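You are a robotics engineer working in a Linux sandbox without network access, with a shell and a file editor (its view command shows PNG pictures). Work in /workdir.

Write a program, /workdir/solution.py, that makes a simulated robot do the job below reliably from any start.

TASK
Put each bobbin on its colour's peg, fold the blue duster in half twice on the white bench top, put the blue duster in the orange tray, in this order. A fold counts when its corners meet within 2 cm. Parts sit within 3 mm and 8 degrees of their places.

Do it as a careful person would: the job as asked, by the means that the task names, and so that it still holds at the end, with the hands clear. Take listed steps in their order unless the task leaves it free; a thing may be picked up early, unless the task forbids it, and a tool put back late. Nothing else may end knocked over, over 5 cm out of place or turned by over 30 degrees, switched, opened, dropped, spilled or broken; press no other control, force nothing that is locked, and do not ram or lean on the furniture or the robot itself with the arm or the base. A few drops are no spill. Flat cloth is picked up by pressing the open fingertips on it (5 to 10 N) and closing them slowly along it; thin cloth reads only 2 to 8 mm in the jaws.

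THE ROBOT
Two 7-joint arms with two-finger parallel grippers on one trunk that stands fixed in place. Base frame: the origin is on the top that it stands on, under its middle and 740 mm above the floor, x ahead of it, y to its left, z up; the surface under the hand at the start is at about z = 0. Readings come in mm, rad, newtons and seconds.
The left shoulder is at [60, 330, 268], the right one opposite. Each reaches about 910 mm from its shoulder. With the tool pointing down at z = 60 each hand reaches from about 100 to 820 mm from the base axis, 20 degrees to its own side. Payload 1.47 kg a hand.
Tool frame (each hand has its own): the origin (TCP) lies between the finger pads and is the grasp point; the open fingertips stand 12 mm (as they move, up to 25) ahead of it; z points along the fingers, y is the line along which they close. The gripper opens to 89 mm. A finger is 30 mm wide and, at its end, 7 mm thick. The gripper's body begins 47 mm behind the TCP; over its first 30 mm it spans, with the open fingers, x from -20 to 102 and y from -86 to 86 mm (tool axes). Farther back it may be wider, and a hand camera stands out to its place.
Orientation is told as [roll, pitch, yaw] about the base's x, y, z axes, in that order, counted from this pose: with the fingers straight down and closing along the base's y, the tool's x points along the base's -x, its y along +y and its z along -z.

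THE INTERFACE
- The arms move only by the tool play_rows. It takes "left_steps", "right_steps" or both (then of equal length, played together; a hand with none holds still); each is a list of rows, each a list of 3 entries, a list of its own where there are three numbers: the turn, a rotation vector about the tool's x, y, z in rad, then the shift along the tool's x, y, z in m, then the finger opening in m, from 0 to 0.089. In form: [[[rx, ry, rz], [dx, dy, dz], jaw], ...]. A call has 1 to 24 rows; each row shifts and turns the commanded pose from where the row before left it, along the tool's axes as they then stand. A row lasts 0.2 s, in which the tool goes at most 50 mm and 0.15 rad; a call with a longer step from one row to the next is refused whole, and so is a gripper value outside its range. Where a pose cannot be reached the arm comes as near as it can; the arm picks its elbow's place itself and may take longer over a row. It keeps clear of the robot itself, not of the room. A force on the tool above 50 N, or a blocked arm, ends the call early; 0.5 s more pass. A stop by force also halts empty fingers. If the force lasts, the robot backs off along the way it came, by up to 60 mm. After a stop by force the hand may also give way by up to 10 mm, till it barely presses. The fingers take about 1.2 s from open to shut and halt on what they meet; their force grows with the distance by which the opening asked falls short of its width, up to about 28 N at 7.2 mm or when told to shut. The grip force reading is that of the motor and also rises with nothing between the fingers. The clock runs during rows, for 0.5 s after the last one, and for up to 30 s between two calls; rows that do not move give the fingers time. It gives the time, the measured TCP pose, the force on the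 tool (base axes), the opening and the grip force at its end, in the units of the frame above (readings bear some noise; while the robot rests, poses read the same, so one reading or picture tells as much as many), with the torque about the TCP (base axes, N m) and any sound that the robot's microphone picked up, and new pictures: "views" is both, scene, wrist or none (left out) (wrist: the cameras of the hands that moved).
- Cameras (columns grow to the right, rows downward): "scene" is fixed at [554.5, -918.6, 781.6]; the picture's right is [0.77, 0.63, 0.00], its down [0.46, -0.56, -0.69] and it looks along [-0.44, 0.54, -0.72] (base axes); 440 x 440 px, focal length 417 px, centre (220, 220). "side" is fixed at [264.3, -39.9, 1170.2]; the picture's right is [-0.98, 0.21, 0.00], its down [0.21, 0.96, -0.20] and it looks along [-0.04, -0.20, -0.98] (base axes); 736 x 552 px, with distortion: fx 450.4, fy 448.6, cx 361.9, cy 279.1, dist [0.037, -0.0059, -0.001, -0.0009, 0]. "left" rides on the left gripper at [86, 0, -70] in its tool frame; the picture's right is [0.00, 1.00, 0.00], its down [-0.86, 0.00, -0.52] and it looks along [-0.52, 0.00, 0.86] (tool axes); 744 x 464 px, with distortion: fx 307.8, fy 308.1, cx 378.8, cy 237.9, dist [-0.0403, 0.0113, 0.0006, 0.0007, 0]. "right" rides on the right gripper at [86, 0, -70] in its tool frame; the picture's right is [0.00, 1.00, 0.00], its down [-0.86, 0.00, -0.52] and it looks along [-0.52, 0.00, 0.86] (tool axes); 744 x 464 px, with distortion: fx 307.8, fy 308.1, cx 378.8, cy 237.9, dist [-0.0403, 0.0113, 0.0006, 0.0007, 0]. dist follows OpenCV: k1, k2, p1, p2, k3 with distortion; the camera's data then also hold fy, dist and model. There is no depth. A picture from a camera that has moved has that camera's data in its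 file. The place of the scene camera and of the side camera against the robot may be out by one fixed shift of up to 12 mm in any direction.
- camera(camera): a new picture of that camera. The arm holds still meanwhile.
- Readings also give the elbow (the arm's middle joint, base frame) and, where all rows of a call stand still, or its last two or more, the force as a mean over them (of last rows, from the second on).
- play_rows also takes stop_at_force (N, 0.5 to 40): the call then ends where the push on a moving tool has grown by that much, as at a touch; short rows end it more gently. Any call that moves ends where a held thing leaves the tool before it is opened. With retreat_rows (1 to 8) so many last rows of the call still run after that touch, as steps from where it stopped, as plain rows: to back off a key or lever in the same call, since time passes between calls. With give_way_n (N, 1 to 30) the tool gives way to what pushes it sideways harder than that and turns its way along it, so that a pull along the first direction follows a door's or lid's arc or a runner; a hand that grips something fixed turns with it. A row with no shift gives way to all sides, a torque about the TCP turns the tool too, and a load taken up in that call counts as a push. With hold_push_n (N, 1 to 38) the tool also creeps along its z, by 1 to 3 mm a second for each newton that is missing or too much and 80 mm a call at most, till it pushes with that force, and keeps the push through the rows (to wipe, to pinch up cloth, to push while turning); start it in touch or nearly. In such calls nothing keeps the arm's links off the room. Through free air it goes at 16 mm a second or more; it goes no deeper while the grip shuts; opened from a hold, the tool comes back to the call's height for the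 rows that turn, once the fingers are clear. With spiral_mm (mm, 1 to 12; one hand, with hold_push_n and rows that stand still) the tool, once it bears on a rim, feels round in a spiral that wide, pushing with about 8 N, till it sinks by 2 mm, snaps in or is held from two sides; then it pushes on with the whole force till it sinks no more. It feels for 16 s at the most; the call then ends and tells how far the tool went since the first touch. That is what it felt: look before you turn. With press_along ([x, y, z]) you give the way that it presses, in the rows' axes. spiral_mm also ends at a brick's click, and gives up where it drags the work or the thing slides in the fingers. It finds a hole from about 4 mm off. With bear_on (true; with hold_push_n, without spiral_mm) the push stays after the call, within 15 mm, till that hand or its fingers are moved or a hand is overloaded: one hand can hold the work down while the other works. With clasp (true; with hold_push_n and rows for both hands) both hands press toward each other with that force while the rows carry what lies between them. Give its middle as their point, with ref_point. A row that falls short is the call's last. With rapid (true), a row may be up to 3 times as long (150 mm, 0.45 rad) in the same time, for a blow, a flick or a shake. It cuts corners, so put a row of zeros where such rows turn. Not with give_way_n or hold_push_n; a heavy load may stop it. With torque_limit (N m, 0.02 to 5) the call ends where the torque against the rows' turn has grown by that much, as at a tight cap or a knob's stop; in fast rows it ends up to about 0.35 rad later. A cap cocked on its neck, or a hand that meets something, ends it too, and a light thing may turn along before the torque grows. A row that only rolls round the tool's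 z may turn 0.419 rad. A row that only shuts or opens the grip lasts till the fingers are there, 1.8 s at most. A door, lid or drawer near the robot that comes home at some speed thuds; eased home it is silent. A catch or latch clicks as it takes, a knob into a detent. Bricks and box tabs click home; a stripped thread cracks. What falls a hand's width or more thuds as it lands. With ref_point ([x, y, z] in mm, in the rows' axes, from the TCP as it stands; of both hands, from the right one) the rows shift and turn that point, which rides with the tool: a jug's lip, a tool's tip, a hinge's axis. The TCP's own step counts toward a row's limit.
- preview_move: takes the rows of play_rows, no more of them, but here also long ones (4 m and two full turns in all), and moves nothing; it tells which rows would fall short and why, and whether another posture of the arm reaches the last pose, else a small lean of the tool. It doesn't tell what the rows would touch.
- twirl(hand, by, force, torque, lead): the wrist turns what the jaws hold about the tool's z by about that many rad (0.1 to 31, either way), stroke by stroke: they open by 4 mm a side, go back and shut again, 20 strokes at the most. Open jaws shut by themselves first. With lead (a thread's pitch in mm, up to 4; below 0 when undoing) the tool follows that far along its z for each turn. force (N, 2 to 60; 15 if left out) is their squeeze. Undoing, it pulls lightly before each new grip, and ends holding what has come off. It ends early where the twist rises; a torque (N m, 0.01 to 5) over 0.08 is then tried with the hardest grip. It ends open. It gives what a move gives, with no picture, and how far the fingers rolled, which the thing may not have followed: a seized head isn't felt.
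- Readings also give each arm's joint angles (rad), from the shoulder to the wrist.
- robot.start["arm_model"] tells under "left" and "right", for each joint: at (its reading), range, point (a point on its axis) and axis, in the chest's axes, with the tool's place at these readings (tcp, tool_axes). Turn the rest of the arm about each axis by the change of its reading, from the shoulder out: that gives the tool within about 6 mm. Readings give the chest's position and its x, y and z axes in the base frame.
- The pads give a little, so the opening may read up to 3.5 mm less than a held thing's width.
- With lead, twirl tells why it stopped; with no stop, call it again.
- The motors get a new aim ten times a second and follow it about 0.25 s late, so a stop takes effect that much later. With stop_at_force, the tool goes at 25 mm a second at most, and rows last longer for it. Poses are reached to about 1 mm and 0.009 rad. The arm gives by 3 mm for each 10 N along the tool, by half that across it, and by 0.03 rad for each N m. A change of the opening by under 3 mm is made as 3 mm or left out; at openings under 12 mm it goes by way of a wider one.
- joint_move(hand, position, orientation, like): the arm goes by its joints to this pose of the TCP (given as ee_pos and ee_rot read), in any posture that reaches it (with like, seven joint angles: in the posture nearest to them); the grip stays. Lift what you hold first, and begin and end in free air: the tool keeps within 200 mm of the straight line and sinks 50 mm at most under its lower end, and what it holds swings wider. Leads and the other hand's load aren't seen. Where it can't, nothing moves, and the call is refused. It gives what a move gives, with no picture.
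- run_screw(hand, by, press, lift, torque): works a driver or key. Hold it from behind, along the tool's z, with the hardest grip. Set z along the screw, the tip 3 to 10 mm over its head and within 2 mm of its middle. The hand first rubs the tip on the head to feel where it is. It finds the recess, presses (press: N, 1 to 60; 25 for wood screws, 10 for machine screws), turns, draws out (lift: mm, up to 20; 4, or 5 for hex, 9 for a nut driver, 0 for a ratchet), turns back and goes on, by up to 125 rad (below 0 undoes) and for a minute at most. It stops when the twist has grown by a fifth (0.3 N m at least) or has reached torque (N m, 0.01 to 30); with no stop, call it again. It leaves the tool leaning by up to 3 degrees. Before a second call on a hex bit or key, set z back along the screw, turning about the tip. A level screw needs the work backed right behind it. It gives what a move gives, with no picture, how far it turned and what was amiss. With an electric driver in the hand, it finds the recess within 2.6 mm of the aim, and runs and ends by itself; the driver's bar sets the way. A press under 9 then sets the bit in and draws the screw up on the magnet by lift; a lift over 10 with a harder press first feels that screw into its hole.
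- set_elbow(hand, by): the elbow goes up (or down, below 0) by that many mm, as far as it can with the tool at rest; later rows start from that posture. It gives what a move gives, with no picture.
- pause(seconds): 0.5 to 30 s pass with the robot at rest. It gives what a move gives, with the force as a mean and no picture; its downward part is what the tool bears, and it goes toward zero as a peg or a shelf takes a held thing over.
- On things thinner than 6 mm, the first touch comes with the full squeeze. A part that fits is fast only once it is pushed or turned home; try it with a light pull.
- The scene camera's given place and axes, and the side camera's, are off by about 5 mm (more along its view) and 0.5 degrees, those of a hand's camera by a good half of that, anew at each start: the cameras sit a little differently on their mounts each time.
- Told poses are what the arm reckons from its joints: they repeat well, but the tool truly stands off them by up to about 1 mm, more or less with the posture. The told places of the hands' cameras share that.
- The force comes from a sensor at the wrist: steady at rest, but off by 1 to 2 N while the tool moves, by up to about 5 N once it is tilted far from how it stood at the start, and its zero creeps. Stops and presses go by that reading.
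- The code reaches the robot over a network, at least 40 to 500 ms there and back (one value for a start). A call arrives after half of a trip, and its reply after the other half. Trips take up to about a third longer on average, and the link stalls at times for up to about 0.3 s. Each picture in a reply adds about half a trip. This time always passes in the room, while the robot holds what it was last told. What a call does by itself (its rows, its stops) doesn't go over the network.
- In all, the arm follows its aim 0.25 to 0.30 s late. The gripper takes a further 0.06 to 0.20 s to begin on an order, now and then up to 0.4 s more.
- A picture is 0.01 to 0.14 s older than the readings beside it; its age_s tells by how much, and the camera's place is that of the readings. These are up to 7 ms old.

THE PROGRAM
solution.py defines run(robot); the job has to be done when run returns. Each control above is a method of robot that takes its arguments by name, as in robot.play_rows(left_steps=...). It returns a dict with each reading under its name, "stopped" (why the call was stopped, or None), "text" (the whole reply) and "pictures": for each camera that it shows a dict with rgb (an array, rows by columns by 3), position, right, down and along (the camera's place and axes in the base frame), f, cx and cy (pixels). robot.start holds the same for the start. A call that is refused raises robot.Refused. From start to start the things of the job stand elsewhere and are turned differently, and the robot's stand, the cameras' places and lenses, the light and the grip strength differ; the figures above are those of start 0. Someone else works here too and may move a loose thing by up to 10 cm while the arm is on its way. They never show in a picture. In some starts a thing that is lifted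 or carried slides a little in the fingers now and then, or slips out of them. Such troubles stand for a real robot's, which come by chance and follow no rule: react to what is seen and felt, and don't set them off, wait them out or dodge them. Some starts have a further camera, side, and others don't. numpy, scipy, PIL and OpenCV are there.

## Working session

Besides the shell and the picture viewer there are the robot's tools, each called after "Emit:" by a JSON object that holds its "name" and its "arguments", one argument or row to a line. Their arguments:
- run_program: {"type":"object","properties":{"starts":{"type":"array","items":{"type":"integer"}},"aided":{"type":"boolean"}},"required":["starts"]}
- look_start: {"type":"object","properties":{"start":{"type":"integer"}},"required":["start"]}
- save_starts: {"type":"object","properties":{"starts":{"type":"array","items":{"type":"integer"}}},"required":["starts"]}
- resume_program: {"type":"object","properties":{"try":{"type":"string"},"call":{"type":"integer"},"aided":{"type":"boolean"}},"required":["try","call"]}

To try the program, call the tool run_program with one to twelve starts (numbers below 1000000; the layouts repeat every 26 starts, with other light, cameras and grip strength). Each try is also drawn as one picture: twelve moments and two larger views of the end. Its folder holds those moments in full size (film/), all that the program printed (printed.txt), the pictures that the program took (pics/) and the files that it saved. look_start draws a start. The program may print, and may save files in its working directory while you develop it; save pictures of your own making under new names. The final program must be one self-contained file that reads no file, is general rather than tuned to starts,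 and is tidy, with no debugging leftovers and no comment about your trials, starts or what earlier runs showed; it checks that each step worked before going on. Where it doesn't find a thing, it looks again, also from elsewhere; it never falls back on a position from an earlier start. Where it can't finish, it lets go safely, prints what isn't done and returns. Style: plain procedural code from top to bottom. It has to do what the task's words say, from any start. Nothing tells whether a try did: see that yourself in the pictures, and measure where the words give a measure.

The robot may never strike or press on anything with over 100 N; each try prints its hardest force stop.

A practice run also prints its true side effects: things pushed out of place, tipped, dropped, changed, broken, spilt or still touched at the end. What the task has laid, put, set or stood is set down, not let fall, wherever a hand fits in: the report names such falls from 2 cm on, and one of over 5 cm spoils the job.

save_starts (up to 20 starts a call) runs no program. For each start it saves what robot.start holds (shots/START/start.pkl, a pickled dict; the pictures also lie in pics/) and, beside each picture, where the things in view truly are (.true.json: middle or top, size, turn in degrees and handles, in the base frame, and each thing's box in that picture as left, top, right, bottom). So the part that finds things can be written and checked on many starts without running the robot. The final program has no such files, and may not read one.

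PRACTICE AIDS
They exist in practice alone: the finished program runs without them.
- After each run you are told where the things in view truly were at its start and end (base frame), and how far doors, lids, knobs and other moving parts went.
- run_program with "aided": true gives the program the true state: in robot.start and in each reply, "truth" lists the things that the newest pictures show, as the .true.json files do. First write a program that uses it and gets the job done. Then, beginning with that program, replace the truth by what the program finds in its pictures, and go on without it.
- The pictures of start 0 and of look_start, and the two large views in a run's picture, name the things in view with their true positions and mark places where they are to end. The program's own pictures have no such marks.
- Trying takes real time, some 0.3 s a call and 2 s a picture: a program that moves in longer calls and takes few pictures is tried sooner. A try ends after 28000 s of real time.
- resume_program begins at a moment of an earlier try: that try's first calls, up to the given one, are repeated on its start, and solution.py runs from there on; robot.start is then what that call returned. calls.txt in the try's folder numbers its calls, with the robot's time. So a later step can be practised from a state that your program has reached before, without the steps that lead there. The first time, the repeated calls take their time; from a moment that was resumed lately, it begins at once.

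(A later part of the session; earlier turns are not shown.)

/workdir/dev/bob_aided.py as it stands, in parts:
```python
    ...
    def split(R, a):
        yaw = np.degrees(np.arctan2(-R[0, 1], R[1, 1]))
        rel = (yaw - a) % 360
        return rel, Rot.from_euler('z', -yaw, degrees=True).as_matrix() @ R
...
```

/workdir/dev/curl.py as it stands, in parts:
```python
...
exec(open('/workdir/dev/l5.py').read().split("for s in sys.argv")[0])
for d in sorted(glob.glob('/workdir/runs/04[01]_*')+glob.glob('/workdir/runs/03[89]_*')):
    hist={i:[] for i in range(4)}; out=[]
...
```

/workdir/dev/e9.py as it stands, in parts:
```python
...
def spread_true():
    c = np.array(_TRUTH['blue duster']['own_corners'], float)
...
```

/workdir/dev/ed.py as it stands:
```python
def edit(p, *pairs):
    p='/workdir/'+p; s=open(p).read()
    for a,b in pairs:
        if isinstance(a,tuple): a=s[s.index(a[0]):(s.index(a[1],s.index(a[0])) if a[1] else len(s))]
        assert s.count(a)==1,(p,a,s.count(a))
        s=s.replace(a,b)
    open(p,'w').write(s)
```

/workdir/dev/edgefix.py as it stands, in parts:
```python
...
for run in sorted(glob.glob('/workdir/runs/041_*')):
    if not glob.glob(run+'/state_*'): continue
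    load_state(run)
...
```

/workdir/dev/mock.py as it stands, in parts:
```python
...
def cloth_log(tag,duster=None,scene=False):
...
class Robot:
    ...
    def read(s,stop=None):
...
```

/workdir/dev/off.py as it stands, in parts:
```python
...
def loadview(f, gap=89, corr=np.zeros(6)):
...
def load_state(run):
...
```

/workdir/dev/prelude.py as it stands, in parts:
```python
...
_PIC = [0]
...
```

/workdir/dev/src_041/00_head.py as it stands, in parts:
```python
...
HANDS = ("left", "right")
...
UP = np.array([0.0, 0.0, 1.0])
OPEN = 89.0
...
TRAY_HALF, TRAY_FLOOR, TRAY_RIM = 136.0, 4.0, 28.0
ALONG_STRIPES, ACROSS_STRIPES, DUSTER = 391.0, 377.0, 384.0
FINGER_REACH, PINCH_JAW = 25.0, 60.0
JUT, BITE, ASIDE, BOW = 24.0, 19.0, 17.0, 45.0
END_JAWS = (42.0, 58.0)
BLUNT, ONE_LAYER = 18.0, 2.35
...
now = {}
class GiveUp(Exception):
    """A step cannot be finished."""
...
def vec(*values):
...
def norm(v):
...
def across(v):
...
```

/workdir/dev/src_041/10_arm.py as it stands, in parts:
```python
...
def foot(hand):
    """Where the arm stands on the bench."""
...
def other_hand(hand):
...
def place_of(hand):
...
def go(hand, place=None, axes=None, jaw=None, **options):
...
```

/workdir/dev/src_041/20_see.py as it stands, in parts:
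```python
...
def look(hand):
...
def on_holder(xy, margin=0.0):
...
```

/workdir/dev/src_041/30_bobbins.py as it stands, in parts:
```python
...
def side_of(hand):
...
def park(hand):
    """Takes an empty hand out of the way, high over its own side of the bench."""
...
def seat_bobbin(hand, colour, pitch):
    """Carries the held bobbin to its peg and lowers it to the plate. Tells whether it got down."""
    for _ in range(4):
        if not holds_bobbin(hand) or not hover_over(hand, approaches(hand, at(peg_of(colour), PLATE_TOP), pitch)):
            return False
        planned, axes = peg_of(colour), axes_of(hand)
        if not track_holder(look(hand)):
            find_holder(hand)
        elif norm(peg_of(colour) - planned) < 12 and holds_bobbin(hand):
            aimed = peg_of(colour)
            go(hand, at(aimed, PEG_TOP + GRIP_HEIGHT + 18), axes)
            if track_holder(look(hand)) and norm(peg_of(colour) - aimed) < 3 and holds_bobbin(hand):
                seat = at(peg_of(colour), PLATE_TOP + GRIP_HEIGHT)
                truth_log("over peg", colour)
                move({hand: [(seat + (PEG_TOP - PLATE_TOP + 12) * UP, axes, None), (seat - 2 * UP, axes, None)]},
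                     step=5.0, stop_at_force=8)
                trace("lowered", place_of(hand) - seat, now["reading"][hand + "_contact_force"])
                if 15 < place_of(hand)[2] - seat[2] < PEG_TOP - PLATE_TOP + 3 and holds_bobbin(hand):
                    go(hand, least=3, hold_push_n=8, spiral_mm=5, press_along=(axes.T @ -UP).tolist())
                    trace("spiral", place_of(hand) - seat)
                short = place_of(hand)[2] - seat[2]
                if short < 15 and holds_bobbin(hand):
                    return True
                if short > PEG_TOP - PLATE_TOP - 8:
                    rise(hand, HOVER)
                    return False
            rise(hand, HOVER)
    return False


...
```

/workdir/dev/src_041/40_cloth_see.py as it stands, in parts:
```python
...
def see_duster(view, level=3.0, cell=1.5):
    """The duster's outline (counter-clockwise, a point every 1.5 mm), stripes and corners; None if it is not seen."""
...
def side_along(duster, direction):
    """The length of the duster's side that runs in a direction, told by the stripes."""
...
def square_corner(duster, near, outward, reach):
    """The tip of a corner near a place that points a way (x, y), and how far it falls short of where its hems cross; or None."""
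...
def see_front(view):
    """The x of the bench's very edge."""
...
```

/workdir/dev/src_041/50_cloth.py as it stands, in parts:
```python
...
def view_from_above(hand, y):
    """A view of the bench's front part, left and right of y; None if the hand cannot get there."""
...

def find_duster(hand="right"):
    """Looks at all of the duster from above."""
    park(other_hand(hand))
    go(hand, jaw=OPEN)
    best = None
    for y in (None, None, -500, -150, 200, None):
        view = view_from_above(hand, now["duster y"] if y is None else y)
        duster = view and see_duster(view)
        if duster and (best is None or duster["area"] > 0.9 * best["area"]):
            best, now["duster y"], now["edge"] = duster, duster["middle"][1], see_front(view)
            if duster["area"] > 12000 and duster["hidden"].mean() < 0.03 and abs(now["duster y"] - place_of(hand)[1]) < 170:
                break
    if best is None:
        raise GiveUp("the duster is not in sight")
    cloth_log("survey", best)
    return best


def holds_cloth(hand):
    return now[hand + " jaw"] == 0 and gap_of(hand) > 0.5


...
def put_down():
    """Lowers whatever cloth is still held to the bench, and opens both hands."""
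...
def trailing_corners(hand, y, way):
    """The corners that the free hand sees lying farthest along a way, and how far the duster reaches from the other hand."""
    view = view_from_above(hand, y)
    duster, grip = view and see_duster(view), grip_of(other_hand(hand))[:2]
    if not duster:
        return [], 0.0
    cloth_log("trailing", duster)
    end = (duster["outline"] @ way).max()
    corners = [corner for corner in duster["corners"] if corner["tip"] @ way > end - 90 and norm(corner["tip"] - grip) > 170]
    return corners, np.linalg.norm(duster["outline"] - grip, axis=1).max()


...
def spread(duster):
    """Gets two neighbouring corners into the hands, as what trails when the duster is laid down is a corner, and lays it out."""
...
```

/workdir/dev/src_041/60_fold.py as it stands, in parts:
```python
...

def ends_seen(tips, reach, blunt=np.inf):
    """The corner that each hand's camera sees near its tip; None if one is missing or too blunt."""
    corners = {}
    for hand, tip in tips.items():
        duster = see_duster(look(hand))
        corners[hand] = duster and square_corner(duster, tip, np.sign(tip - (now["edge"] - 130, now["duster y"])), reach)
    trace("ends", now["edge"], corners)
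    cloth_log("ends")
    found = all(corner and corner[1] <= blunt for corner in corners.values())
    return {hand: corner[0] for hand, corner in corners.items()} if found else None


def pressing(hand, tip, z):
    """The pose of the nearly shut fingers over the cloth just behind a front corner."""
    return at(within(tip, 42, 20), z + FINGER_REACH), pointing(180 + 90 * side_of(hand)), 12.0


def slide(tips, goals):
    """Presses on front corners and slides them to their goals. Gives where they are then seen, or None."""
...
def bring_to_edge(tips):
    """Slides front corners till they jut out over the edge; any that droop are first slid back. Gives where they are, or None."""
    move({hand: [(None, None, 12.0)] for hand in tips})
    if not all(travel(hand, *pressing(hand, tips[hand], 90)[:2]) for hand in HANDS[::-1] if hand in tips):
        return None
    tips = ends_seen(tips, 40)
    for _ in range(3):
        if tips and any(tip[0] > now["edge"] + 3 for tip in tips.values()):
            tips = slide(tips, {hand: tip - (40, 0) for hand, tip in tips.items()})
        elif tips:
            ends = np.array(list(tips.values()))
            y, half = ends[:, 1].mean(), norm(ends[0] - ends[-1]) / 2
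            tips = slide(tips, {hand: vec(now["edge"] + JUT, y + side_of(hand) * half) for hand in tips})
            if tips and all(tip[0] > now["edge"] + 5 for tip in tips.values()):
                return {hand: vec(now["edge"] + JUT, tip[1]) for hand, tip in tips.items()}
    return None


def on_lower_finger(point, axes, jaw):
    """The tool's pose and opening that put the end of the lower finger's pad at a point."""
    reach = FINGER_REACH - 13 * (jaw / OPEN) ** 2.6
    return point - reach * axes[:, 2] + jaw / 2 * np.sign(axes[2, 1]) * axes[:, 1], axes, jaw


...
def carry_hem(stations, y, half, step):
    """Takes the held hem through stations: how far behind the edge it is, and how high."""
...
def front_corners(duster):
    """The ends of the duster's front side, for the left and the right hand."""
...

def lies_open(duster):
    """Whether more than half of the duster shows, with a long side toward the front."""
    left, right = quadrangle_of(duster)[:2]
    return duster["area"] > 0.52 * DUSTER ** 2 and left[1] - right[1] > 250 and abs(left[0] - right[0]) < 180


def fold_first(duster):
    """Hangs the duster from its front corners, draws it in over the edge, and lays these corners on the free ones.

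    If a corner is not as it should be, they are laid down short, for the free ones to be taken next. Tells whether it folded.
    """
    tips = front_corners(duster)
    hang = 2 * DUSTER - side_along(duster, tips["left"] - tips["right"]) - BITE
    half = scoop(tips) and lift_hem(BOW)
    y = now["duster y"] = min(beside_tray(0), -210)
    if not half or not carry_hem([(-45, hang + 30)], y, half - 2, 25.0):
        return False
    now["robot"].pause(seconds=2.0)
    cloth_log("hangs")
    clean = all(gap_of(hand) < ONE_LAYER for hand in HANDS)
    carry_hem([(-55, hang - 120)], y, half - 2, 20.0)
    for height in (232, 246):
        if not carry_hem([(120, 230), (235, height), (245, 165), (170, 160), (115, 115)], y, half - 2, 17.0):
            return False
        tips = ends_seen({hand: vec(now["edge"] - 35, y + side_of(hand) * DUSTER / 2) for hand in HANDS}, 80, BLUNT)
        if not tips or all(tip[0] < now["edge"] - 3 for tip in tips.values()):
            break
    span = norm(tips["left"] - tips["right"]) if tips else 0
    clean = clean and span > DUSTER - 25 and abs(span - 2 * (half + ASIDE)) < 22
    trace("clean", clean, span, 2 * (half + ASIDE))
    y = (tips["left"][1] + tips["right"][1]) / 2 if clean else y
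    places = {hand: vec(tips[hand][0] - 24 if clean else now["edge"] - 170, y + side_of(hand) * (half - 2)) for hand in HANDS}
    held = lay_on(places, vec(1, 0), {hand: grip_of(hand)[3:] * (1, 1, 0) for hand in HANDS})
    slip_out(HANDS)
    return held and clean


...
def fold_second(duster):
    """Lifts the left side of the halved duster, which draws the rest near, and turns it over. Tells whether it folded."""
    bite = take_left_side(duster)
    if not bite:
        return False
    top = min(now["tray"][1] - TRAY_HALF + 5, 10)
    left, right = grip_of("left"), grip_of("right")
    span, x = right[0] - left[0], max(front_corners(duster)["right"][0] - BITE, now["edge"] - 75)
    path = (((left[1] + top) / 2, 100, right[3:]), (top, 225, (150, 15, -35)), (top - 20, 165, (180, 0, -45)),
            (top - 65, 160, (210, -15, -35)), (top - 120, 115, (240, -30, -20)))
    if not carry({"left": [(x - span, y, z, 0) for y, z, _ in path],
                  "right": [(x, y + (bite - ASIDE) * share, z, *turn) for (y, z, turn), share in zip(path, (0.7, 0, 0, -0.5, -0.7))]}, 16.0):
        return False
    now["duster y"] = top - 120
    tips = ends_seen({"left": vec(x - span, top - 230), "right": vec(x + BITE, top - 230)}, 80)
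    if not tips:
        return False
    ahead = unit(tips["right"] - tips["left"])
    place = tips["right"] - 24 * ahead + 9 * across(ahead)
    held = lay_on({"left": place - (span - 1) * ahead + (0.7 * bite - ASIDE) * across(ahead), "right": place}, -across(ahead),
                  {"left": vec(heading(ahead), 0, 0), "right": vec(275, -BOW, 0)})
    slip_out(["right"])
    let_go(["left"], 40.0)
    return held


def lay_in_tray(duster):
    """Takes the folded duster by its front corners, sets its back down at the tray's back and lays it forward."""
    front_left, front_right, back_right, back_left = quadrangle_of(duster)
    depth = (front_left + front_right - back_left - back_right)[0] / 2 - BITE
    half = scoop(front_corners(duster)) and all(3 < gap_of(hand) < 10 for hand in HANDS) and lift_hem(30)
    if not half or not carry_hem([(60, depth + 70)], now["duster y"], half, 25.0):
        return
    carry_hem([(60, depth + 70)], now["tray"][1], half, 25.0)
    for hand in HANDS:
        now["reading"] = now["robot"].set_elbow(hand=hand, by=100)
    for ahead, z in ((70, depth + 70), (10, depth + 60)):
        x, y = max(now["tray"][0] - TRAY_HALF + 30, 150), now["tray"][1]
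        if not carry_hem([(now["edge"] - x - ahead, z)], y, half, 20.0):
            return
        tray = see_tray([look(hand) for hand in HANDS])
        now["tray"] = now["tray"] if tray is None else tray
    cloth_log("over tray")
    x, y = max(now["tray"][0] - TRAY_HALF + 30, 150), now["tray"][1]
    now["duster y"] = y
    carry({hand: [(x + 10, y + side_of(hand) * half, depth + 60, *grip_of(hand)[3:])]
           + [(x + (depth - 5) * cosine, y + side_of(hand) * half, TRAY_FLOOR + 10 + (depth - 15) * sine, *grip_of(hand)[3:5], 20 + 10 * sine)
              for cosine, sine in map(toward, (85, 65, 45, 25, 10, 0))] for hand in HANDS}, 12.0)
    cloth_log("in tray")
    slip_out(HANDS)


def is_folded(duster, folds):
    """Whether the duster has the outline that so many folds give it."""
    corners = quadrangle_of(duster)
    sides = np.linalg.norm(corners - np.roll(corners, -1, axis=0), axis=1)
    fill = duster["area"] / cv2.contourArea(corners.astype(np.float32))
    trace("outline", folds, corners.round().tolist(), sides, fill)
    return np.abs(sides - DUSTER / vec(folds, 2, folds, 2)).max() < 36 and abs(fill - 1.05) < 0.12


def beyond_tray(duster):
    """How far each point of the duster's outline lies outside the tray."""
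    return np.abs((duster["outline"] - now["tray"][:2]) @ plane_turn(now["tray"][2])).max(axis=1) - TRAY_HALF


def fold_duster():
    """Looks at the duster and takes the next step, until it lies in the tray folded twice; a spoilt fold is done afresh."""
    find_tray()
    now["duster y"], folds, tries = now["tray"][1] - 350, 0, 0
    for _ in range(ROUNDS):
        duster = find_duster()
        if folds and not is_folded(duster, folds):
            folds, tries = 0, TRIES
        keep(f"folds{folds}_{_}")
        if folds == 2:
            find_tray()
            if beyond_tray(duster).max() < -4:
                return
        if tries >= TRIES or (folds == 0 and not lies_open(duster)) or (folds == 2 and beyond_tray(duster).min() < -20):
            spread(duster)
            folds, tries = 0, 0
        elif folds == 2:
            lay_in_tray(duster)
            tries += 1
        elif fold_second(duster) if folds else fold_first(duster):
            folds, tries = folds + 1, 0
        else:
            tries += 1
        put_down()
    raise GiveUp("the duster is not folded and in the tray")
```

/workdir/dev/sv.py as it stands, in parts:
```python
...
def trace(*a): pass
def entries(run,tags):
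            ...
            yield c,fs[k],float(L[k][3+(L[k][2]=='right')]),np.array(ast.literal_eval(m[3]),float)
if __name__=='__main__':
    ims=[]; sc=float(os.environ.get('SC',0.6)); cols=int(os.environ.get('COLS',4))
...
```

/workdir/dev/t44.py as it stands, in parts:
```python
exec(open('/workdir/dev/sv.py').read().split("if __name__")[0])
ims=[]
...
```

```bash
cd /workdir && cat > /tmp/e.py <<'EOF'
exec(open('/workdir/dev/ed.py').read())
edit('src/00_head.py', ("JUT, BITE, ASIDE, BOW = 24.0, 19.0, 17.0, 45.0","JUT, BITE, ASIDE, BOW = 22.0, 19.0, 17.0, 45.0"))
edit('src/60_fold.py',
("""        duster = see_duster(look(hand))
        corners[hand] = duster and""","""        duster = see_duster(look_by_edge(hand))
        corners[hand] = duster and"""),
("""def ends_seen(tips, reach, blunt=np.inf):""",'''def look_by_edge(hand):
    """A view from a hand; if its camera has not been measured, the bench's edge puts it right."""
    view = look(hand)
    if not now[hand + " camera"].any() and view["place"][0] < now["edge"]:
        error = see_front(view) - now["edge"]
        view["place"][0] -= error if abs(error) < 10 else 0
    return view


def ends_seen(tips, reach, blunt=np.inf):'''),
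(("    for _ in range(3):\n        if tips and any(tip[0] > now[\"edge\"] + 3","def on_lower_finger"),
'''    for _ in range(4):
        if tips and not on_bench(tips):
            tips = slide(tips, {hand: tip - (45, 0) for hand, tip in tips.items()})
        elif tips:
            ends = np.array(list(tips.values()))
            y, half = ends[:, 1].mean(), norm(ends[0] - ends[-1]) / 2
            tips = slide(tips, {hand: vec(now["edge"] + JUT, y + side_of(hand) * half) for hand in tips})
            if tips and all(tip[0] > now["edge"] - 1 for tip in tips.values()):
                return {hand: vec(now["edge"] + JUT, tip[1]) for hand, tip in tips.items()}
    return None


'''),
('''def pressing(hand, tip, z):''','''def on_bench(tips):
    """Whether the corners end short of the edge, so that none can be hanging over it."""
    return all(tip[0] < now["edge"] - 3 for tip in tips.values())


def pressing(hand, tip, z):'''),
(("def lies_open","def fold_first"),'''def lies_open(duster):
    """Whether a whole side of the duster lies along the front, with a square corner at each end."""
    tips = front_corners(duster)
    corners = [square_corner(duster, tip, vec(1, side_of(hand)), 25) for hand, tip in tips.items()]
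    trace("open", duster["area"] / DUSTER ** 2, tips, corners)
    return (duster["area"] > 0.45 * DUSTER ** 2 and (tips["left"] - tips["right"])[1] > DUSTER - 55
            and all(corner and corner[1] < BLUNT + 3 and corner[0][0] > now["edge"] - 135 for corner in corners))


'''),
(('''    carry_hem([(-55, hang - 120)]''','''    trace("clean"'''),
'''    draws = [[(120, 230), (235, height), (245, 165), (170, 160), (115, 115)] for height in (244, 260, 280)]
    for stations in [[(-55, hang - 120)] + draws[0]] + draws[1:]:
        if not carry_hem(stations, y, half - 2, 17.0):
            return False
        tips = ends_seen({hand: vec(now["edge"] - 35, y + side_of(hand) * DUSTER / 2) for hand in HANDS}, 80, BLUNT)
        if not tips or on_bench(tips):
            break
    span = norm(tips["left"] - tips["right"]) if tips and on_bench(tips) else 0
    clean = clean and span > DUSTER - 25 and abs(span - 2 * (half + ASIDE)) < 22
'''),
("vec(tips[hand][0] - 24 if clean else now[\"edge\"] - 170, y + side_of(hand) * (half - 2))","vec(tips[hand][0] - 22 if clean else now[\"edge\"] - 170, y + side_of(hand) * (half - 1))"),
("""    place = tips["right"] - 24 * ahead + 9 * across(ahead)""","""    place = tips["right"] - 19 * ahead + 16 * across(ahead)"""),
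("""    if not half or not carry_hem([(60, depth + 70)], now["duster y"], half, 25.0):
        return
    carry_hem([(60, depth + 70)], now["tray"][1], half, 25.0)
""","""    if not half or not all(carry_hem([(60, depth + 70)], y, half, 25.0) for y in (now["duster y"], now["tray"][1])):
        return
"""),
(("    fill = duster[\"area\"] / cv2","def beyond_tray"),
'''    fill = duster["area"] / cv2.contourArea(corners.astype(np.float32))
    wide, deep = (side_along(duster, way) for way in (corners[0] - corners[1], across(corners[0] - corners[1])))
    excess = sides - vec(wide / folds, deep / 2, wide / folds, deep / 2)
    trace("outline", folds, corners.round().tolist(), excess, fill)
    low, high = ((-22, -18, -22, -18), (16, 11, 26, 11)) if folds == 1 else (-32, 24)
    return np.all((excess > low) & (excess < high)) and abs(fill - 1.05) < 0.12


'''),
("""            if beyond_tray(duster).max() < -4:""","""            if beyond_tray(duster).max() < 6:"""),
)
edit('src/50_cloth.py',
(("def find_duster","def holds_cloth"),'''def find_duster():
    """Looks at all of the duster from above, with the left hand if it is thought to be in the tray."""
    hand = "left" if now["duster y"] > now["tray"][1] - TRAY_HALF else "right"
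    park(other_hand(hand))
    go(hand, jaw=OPEN)
    best = None
    for y in (None, None, -500, -150, 200, None):
        view = view_from_above(hand, now["duster y"] if y is None else y)
        duster = view and see_duster(view)
        if duster and (best is None or duster["area"] > 0.9 * best["area"]):
            best, now["duster y"], now["edge"] = duster, duster["middle"][1], see_front(view)
            if duster["area"] > 12000 and duster["hidden"].mean() < 0.03 and abs(now["duster y"] - place_of(hand)[1]) < 170:
                break
    if best is None:
        raise GiveUp("the duster is not in sight")
    if hand == "left":
        park(hand)
    cloth_log("survey", best)
    return best


'''),
("""    end = (duster["outline"] @ way).max()
    corners = [corner for corner in duster["corners"] if corner["tip"] @ way > end - 90 and norm(corner["tip"] - grip) > 170]
""","""    end = {"tip": duster["outline"][(duster["outline"] @ way).argmax()], "inward": -way, "score": -1.0}
    corners = [corner for corner in duster["corners"] + [end] if (end["tip"] - corner["tip"]) @ way < 90 and norm(corner["tip"] - grip) > 170]
"""),
)
EOF
python3 /tmp/e.py && cat > dev/e10.py <<'EOF'
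BUDGET = 2500
class TimeUp(Exception): pass
_keep = keep
def keep(tag):
    _keep(tag)
    if _time.time() - _T0 > BUDGET - 300 * tag.startswith("folds0") and not tag.startswith("folds2") or _time.time() - _T0 > BUDGET + 300: raise TimeUp()
_is_folded = is_folded
def is_folded(duster, folds):
    ok = _is_folded(duster, folds)
    if _TRUTH: trace("VERDICT", folds, ok, "pic", _PIC[0], "tray" if beyond_tray(duster).max() < 20 else "bench", spread_true())
    return ok
_run = run
@guard
def run(robot):
    try:
        _run(robot)
        if _TRUTH: trace("END", spread_true())
        while AGAIN and _time.time() - _T0 < BUDGET - 700 and len(now["seated"]) == 6:
            spread(find_duster()); put_down(); fold_duster()
            if _TRUTH: trace("END", spread_true())
    except TimeUp:
        trace("TIME UP")
AGAIN = True
EOF
cat > /tmp/c2.py <<'EOF'
exec(open('/workdir/dev/sv.py').read().split("if __name__")[0])
for run in sorted(glob.glob('/workdir/runs/04[01]_*')):
    if not glob.glob(run+'/state_*'): continue
    load_state(run); now['edge']=now['front']+8; out=''
    for c,f,gap,T in list(entries(run,('survey',)))[1:]:
        hand='left' if 'left' in f else 'right'
        d=see_duster(loadview(f,gap,now[hand+' camera']))
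        if d and d['area']>0.44*DUSTER**2:
            tips=front_corners(d); cs=[square_corner(d, tip, vec(1, side_of(h)), 25) for h, tip in tips.items()]
            fr=T[np.argsort(-T[:,0])[:2]]
            out+=f" c{c}:{'Y' if lies_open(d) else 'n'} {(tips['left']-tips['right'])[1]:.0f} "+','.join('%.0f'%k[1] if k else '-' for k in cs)+f" T{norm((fr[0]-fr[1])[:2]):.0f} |"
    print(run[-12:].replace('start',''),out)
EOF
python3 /tmp/c2.py
```

```text
040_104  c207:n 295 24,12 T185 | c229:n 295 23,12 T185 | c296:Y 385 1,15 T376 | c345:Y 379 1,11 T377 | c394:Y 384 6,2 T389 | c441:Y 387 5,5 T380 |
040_106  c211:Y 388 3,2 T390 | c260:Y 385 1,5 T389 | c292:Y 383 4,7 T389 | c339:Y 380 6,10 T6 | c536:Y 370 16,5 T375 |
040_109  c212:n 340 2,30 T328 | c261:Y 378 8,6 T381 | c309:Y 377 6,5 T7 |
040_111  c211:n 217 16,6 T311 | c335:Y 378 4,13 T381 | c409:Y 355 11,11 T343 | c483:Y 367 14,5 T371 |
040_113  c306:n 347 28,2 T363 |
040_117  c250:Y 390 1,2 T390 | c298:Y 385 7,4 T5 | c525:Y 391 2,2 T386 |
040_119  c227:Y 388 1,3 T388 | c275:Y 391 2,4 T385 | c519:Y 383 9,4 T378 |
040_121 
040_124  c223:Y 390 4,10 T388 | c287:n 331 11,4 T369 | c303:n 331 9,5 T369 | c319:n 332 10,6 T369 | c335:n 333 12,4 T369 | c351:n 331 11,5 T369 | c367:n 331 12,4 T369 | c383:n 331 9,5 T369 | c399:n 331 11,5 T369 | c415:n 331 9,4 T369 | c431:n 330 10,4 T369 | c447:n 331 11,5 T369 | c463:n 331 9,5 T369 | c479:n 330 9,5 T369 | c495:n 330 10,5 T369 | c511:n 331 10,5 T369 | c527:n 330 10,5 T369 | c543:n 331 11,5 T369 | c559:n 332 9,5 T369 | c575:n 331 9,4 T369 | c591:n 331 9,4 T369 | c607:n 331 9,5 T369 | c623:n 331 9,4 T369 | c639:n 332 9,4 T369 | c655:n 331 10,4 T369 | c671:n 332 10,5 T369 | c687:n 331 11,4 T369 | c703:n 331 9,4 T369 | c719:n 329 9,5 T369 |
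040_126  c263:Y 389 1,3 T393 | c311:Y 378 10,5 T8 |
040_128  c211:n 249 32,2 T305 | c236:n 247 33,4 T305 | c310:n 298 11,7 T254 | c334:n 298 10,7 T254 | c409:n 358 4,11 T371 | c484:n 370 32,8 T318 |
041_102  c215:Y 381 7,3 T385 | c267:Y 395 5,7 T7 |
/041_52  c261:n 319 3,14 T324 | c302:Y 364 2,11 T377 | c401:Y 381 7,1 T385 |
/041_53  c213:Y 390 2,2 T393 | c263:Y 371 20,5 T366 | c295:Y 380 12,7 T365 | c395:Y 372 14,3 T378 |
/041_54  c235:Y 379 1,11 T379 | c285:Y 392 1,3 T390 | c337:Y 391 4,6 T384 | c650:Y 389 9,4 T388 |
/041_55  c204:n 303 -23,inf T316 | c229:n 327 3,inf T269 | c262:Y 396 -4,17 T314 | c362:Y 391 2,14 T379 | c412:Y 379 5,5 T377 |
/041_56  c212:Y 388 1,3 T392 | c264:Y 393 3,2 T392 |
/041_57  c466:n 371 4,8 T376 |
/041_62  c216:Y 383 11,5 T390 | c256:Y 373 7,5 T390 | c296:Y 393 3,2 T396 | c336:Y 366 6,10 T389 | c411:n 384 21,4 T350 | c459:Y 387 8,2 T366 | c497:Y 386 8,2 T367 |
/041_66  c251:Y 382 2,5 T386 | c291:Y 390 2,4 T390 | c331:Y 388 2,5 T392 | c371:Y 381 4,6 T388 | c463:n 311 9,3 T319 |
/041_71  c289:n 342 1,26 T279 | c321:Y 351 1,10 T311 | c361:Y 350 2,3 T326 | c483:Y 393 2,5 T391 |
/041_93  c219:n 273 7,3 T189 | c409:n 355 4,12 T378 |
```

```bash
cd /workdir && cat > /tmp/e.py <<'EOF'
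exec(open('/workdir/dev/ed.py').read())
edit('src/60_fold.py',
(("def lies_open","def fold_first"),'''def lies_open(duster):
    """Whether a whole side of the duster lies toward the front, with a square corner at each end and room to press on it."""
    tips = front_corners(duster)
    for hand, tip in tips.items():
        corner, finger = square_corner(duster, tip, vec(1, side_of(hand)), 25), tip - (42, 0)
        trace("open", hand, duster["area"] / DUSTER ** 2, tip, corner)
        if not corner or corner[1] > BLUNT + 3 or norm(finger - foot(hand)) < 220 or on_holder(finger, 40):
            return False
    return duster["area"] > 0.45 * DUSTER ** 2 and (tips["left"] - tips["right"])[1] > DUSTER - 50


'''))
EOF
python3 /tmp/e.py && python3 build.py dev/e9.py dev/e10.py && timeout 500 python3 dev/mock.py 0 24 2>&1 | tail -12 | cut -c1-200
```

```text
1926 lines
layout 0 450.0 125.0 y -261.5
  fold1 True 53 [295. -45.   0.] [80. 45.  0.]
    ends r 11 [408, -19, 180]
  fold2 True 56 [0. 0. 0.] [275. -45.   0.]
  tray None 50 [280. -45.  20.] [80. 45. 20.]
layout 24 500.0 475.0 y 135.5
  fold1 True 56 [280. -45.   0.] [65. 45.  0.]
  fold2 True 57 [0. 0. 0.] [275. -45.   0.]
  tray None 54 [295. -45.  20.] [80. 45. 20.]
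```

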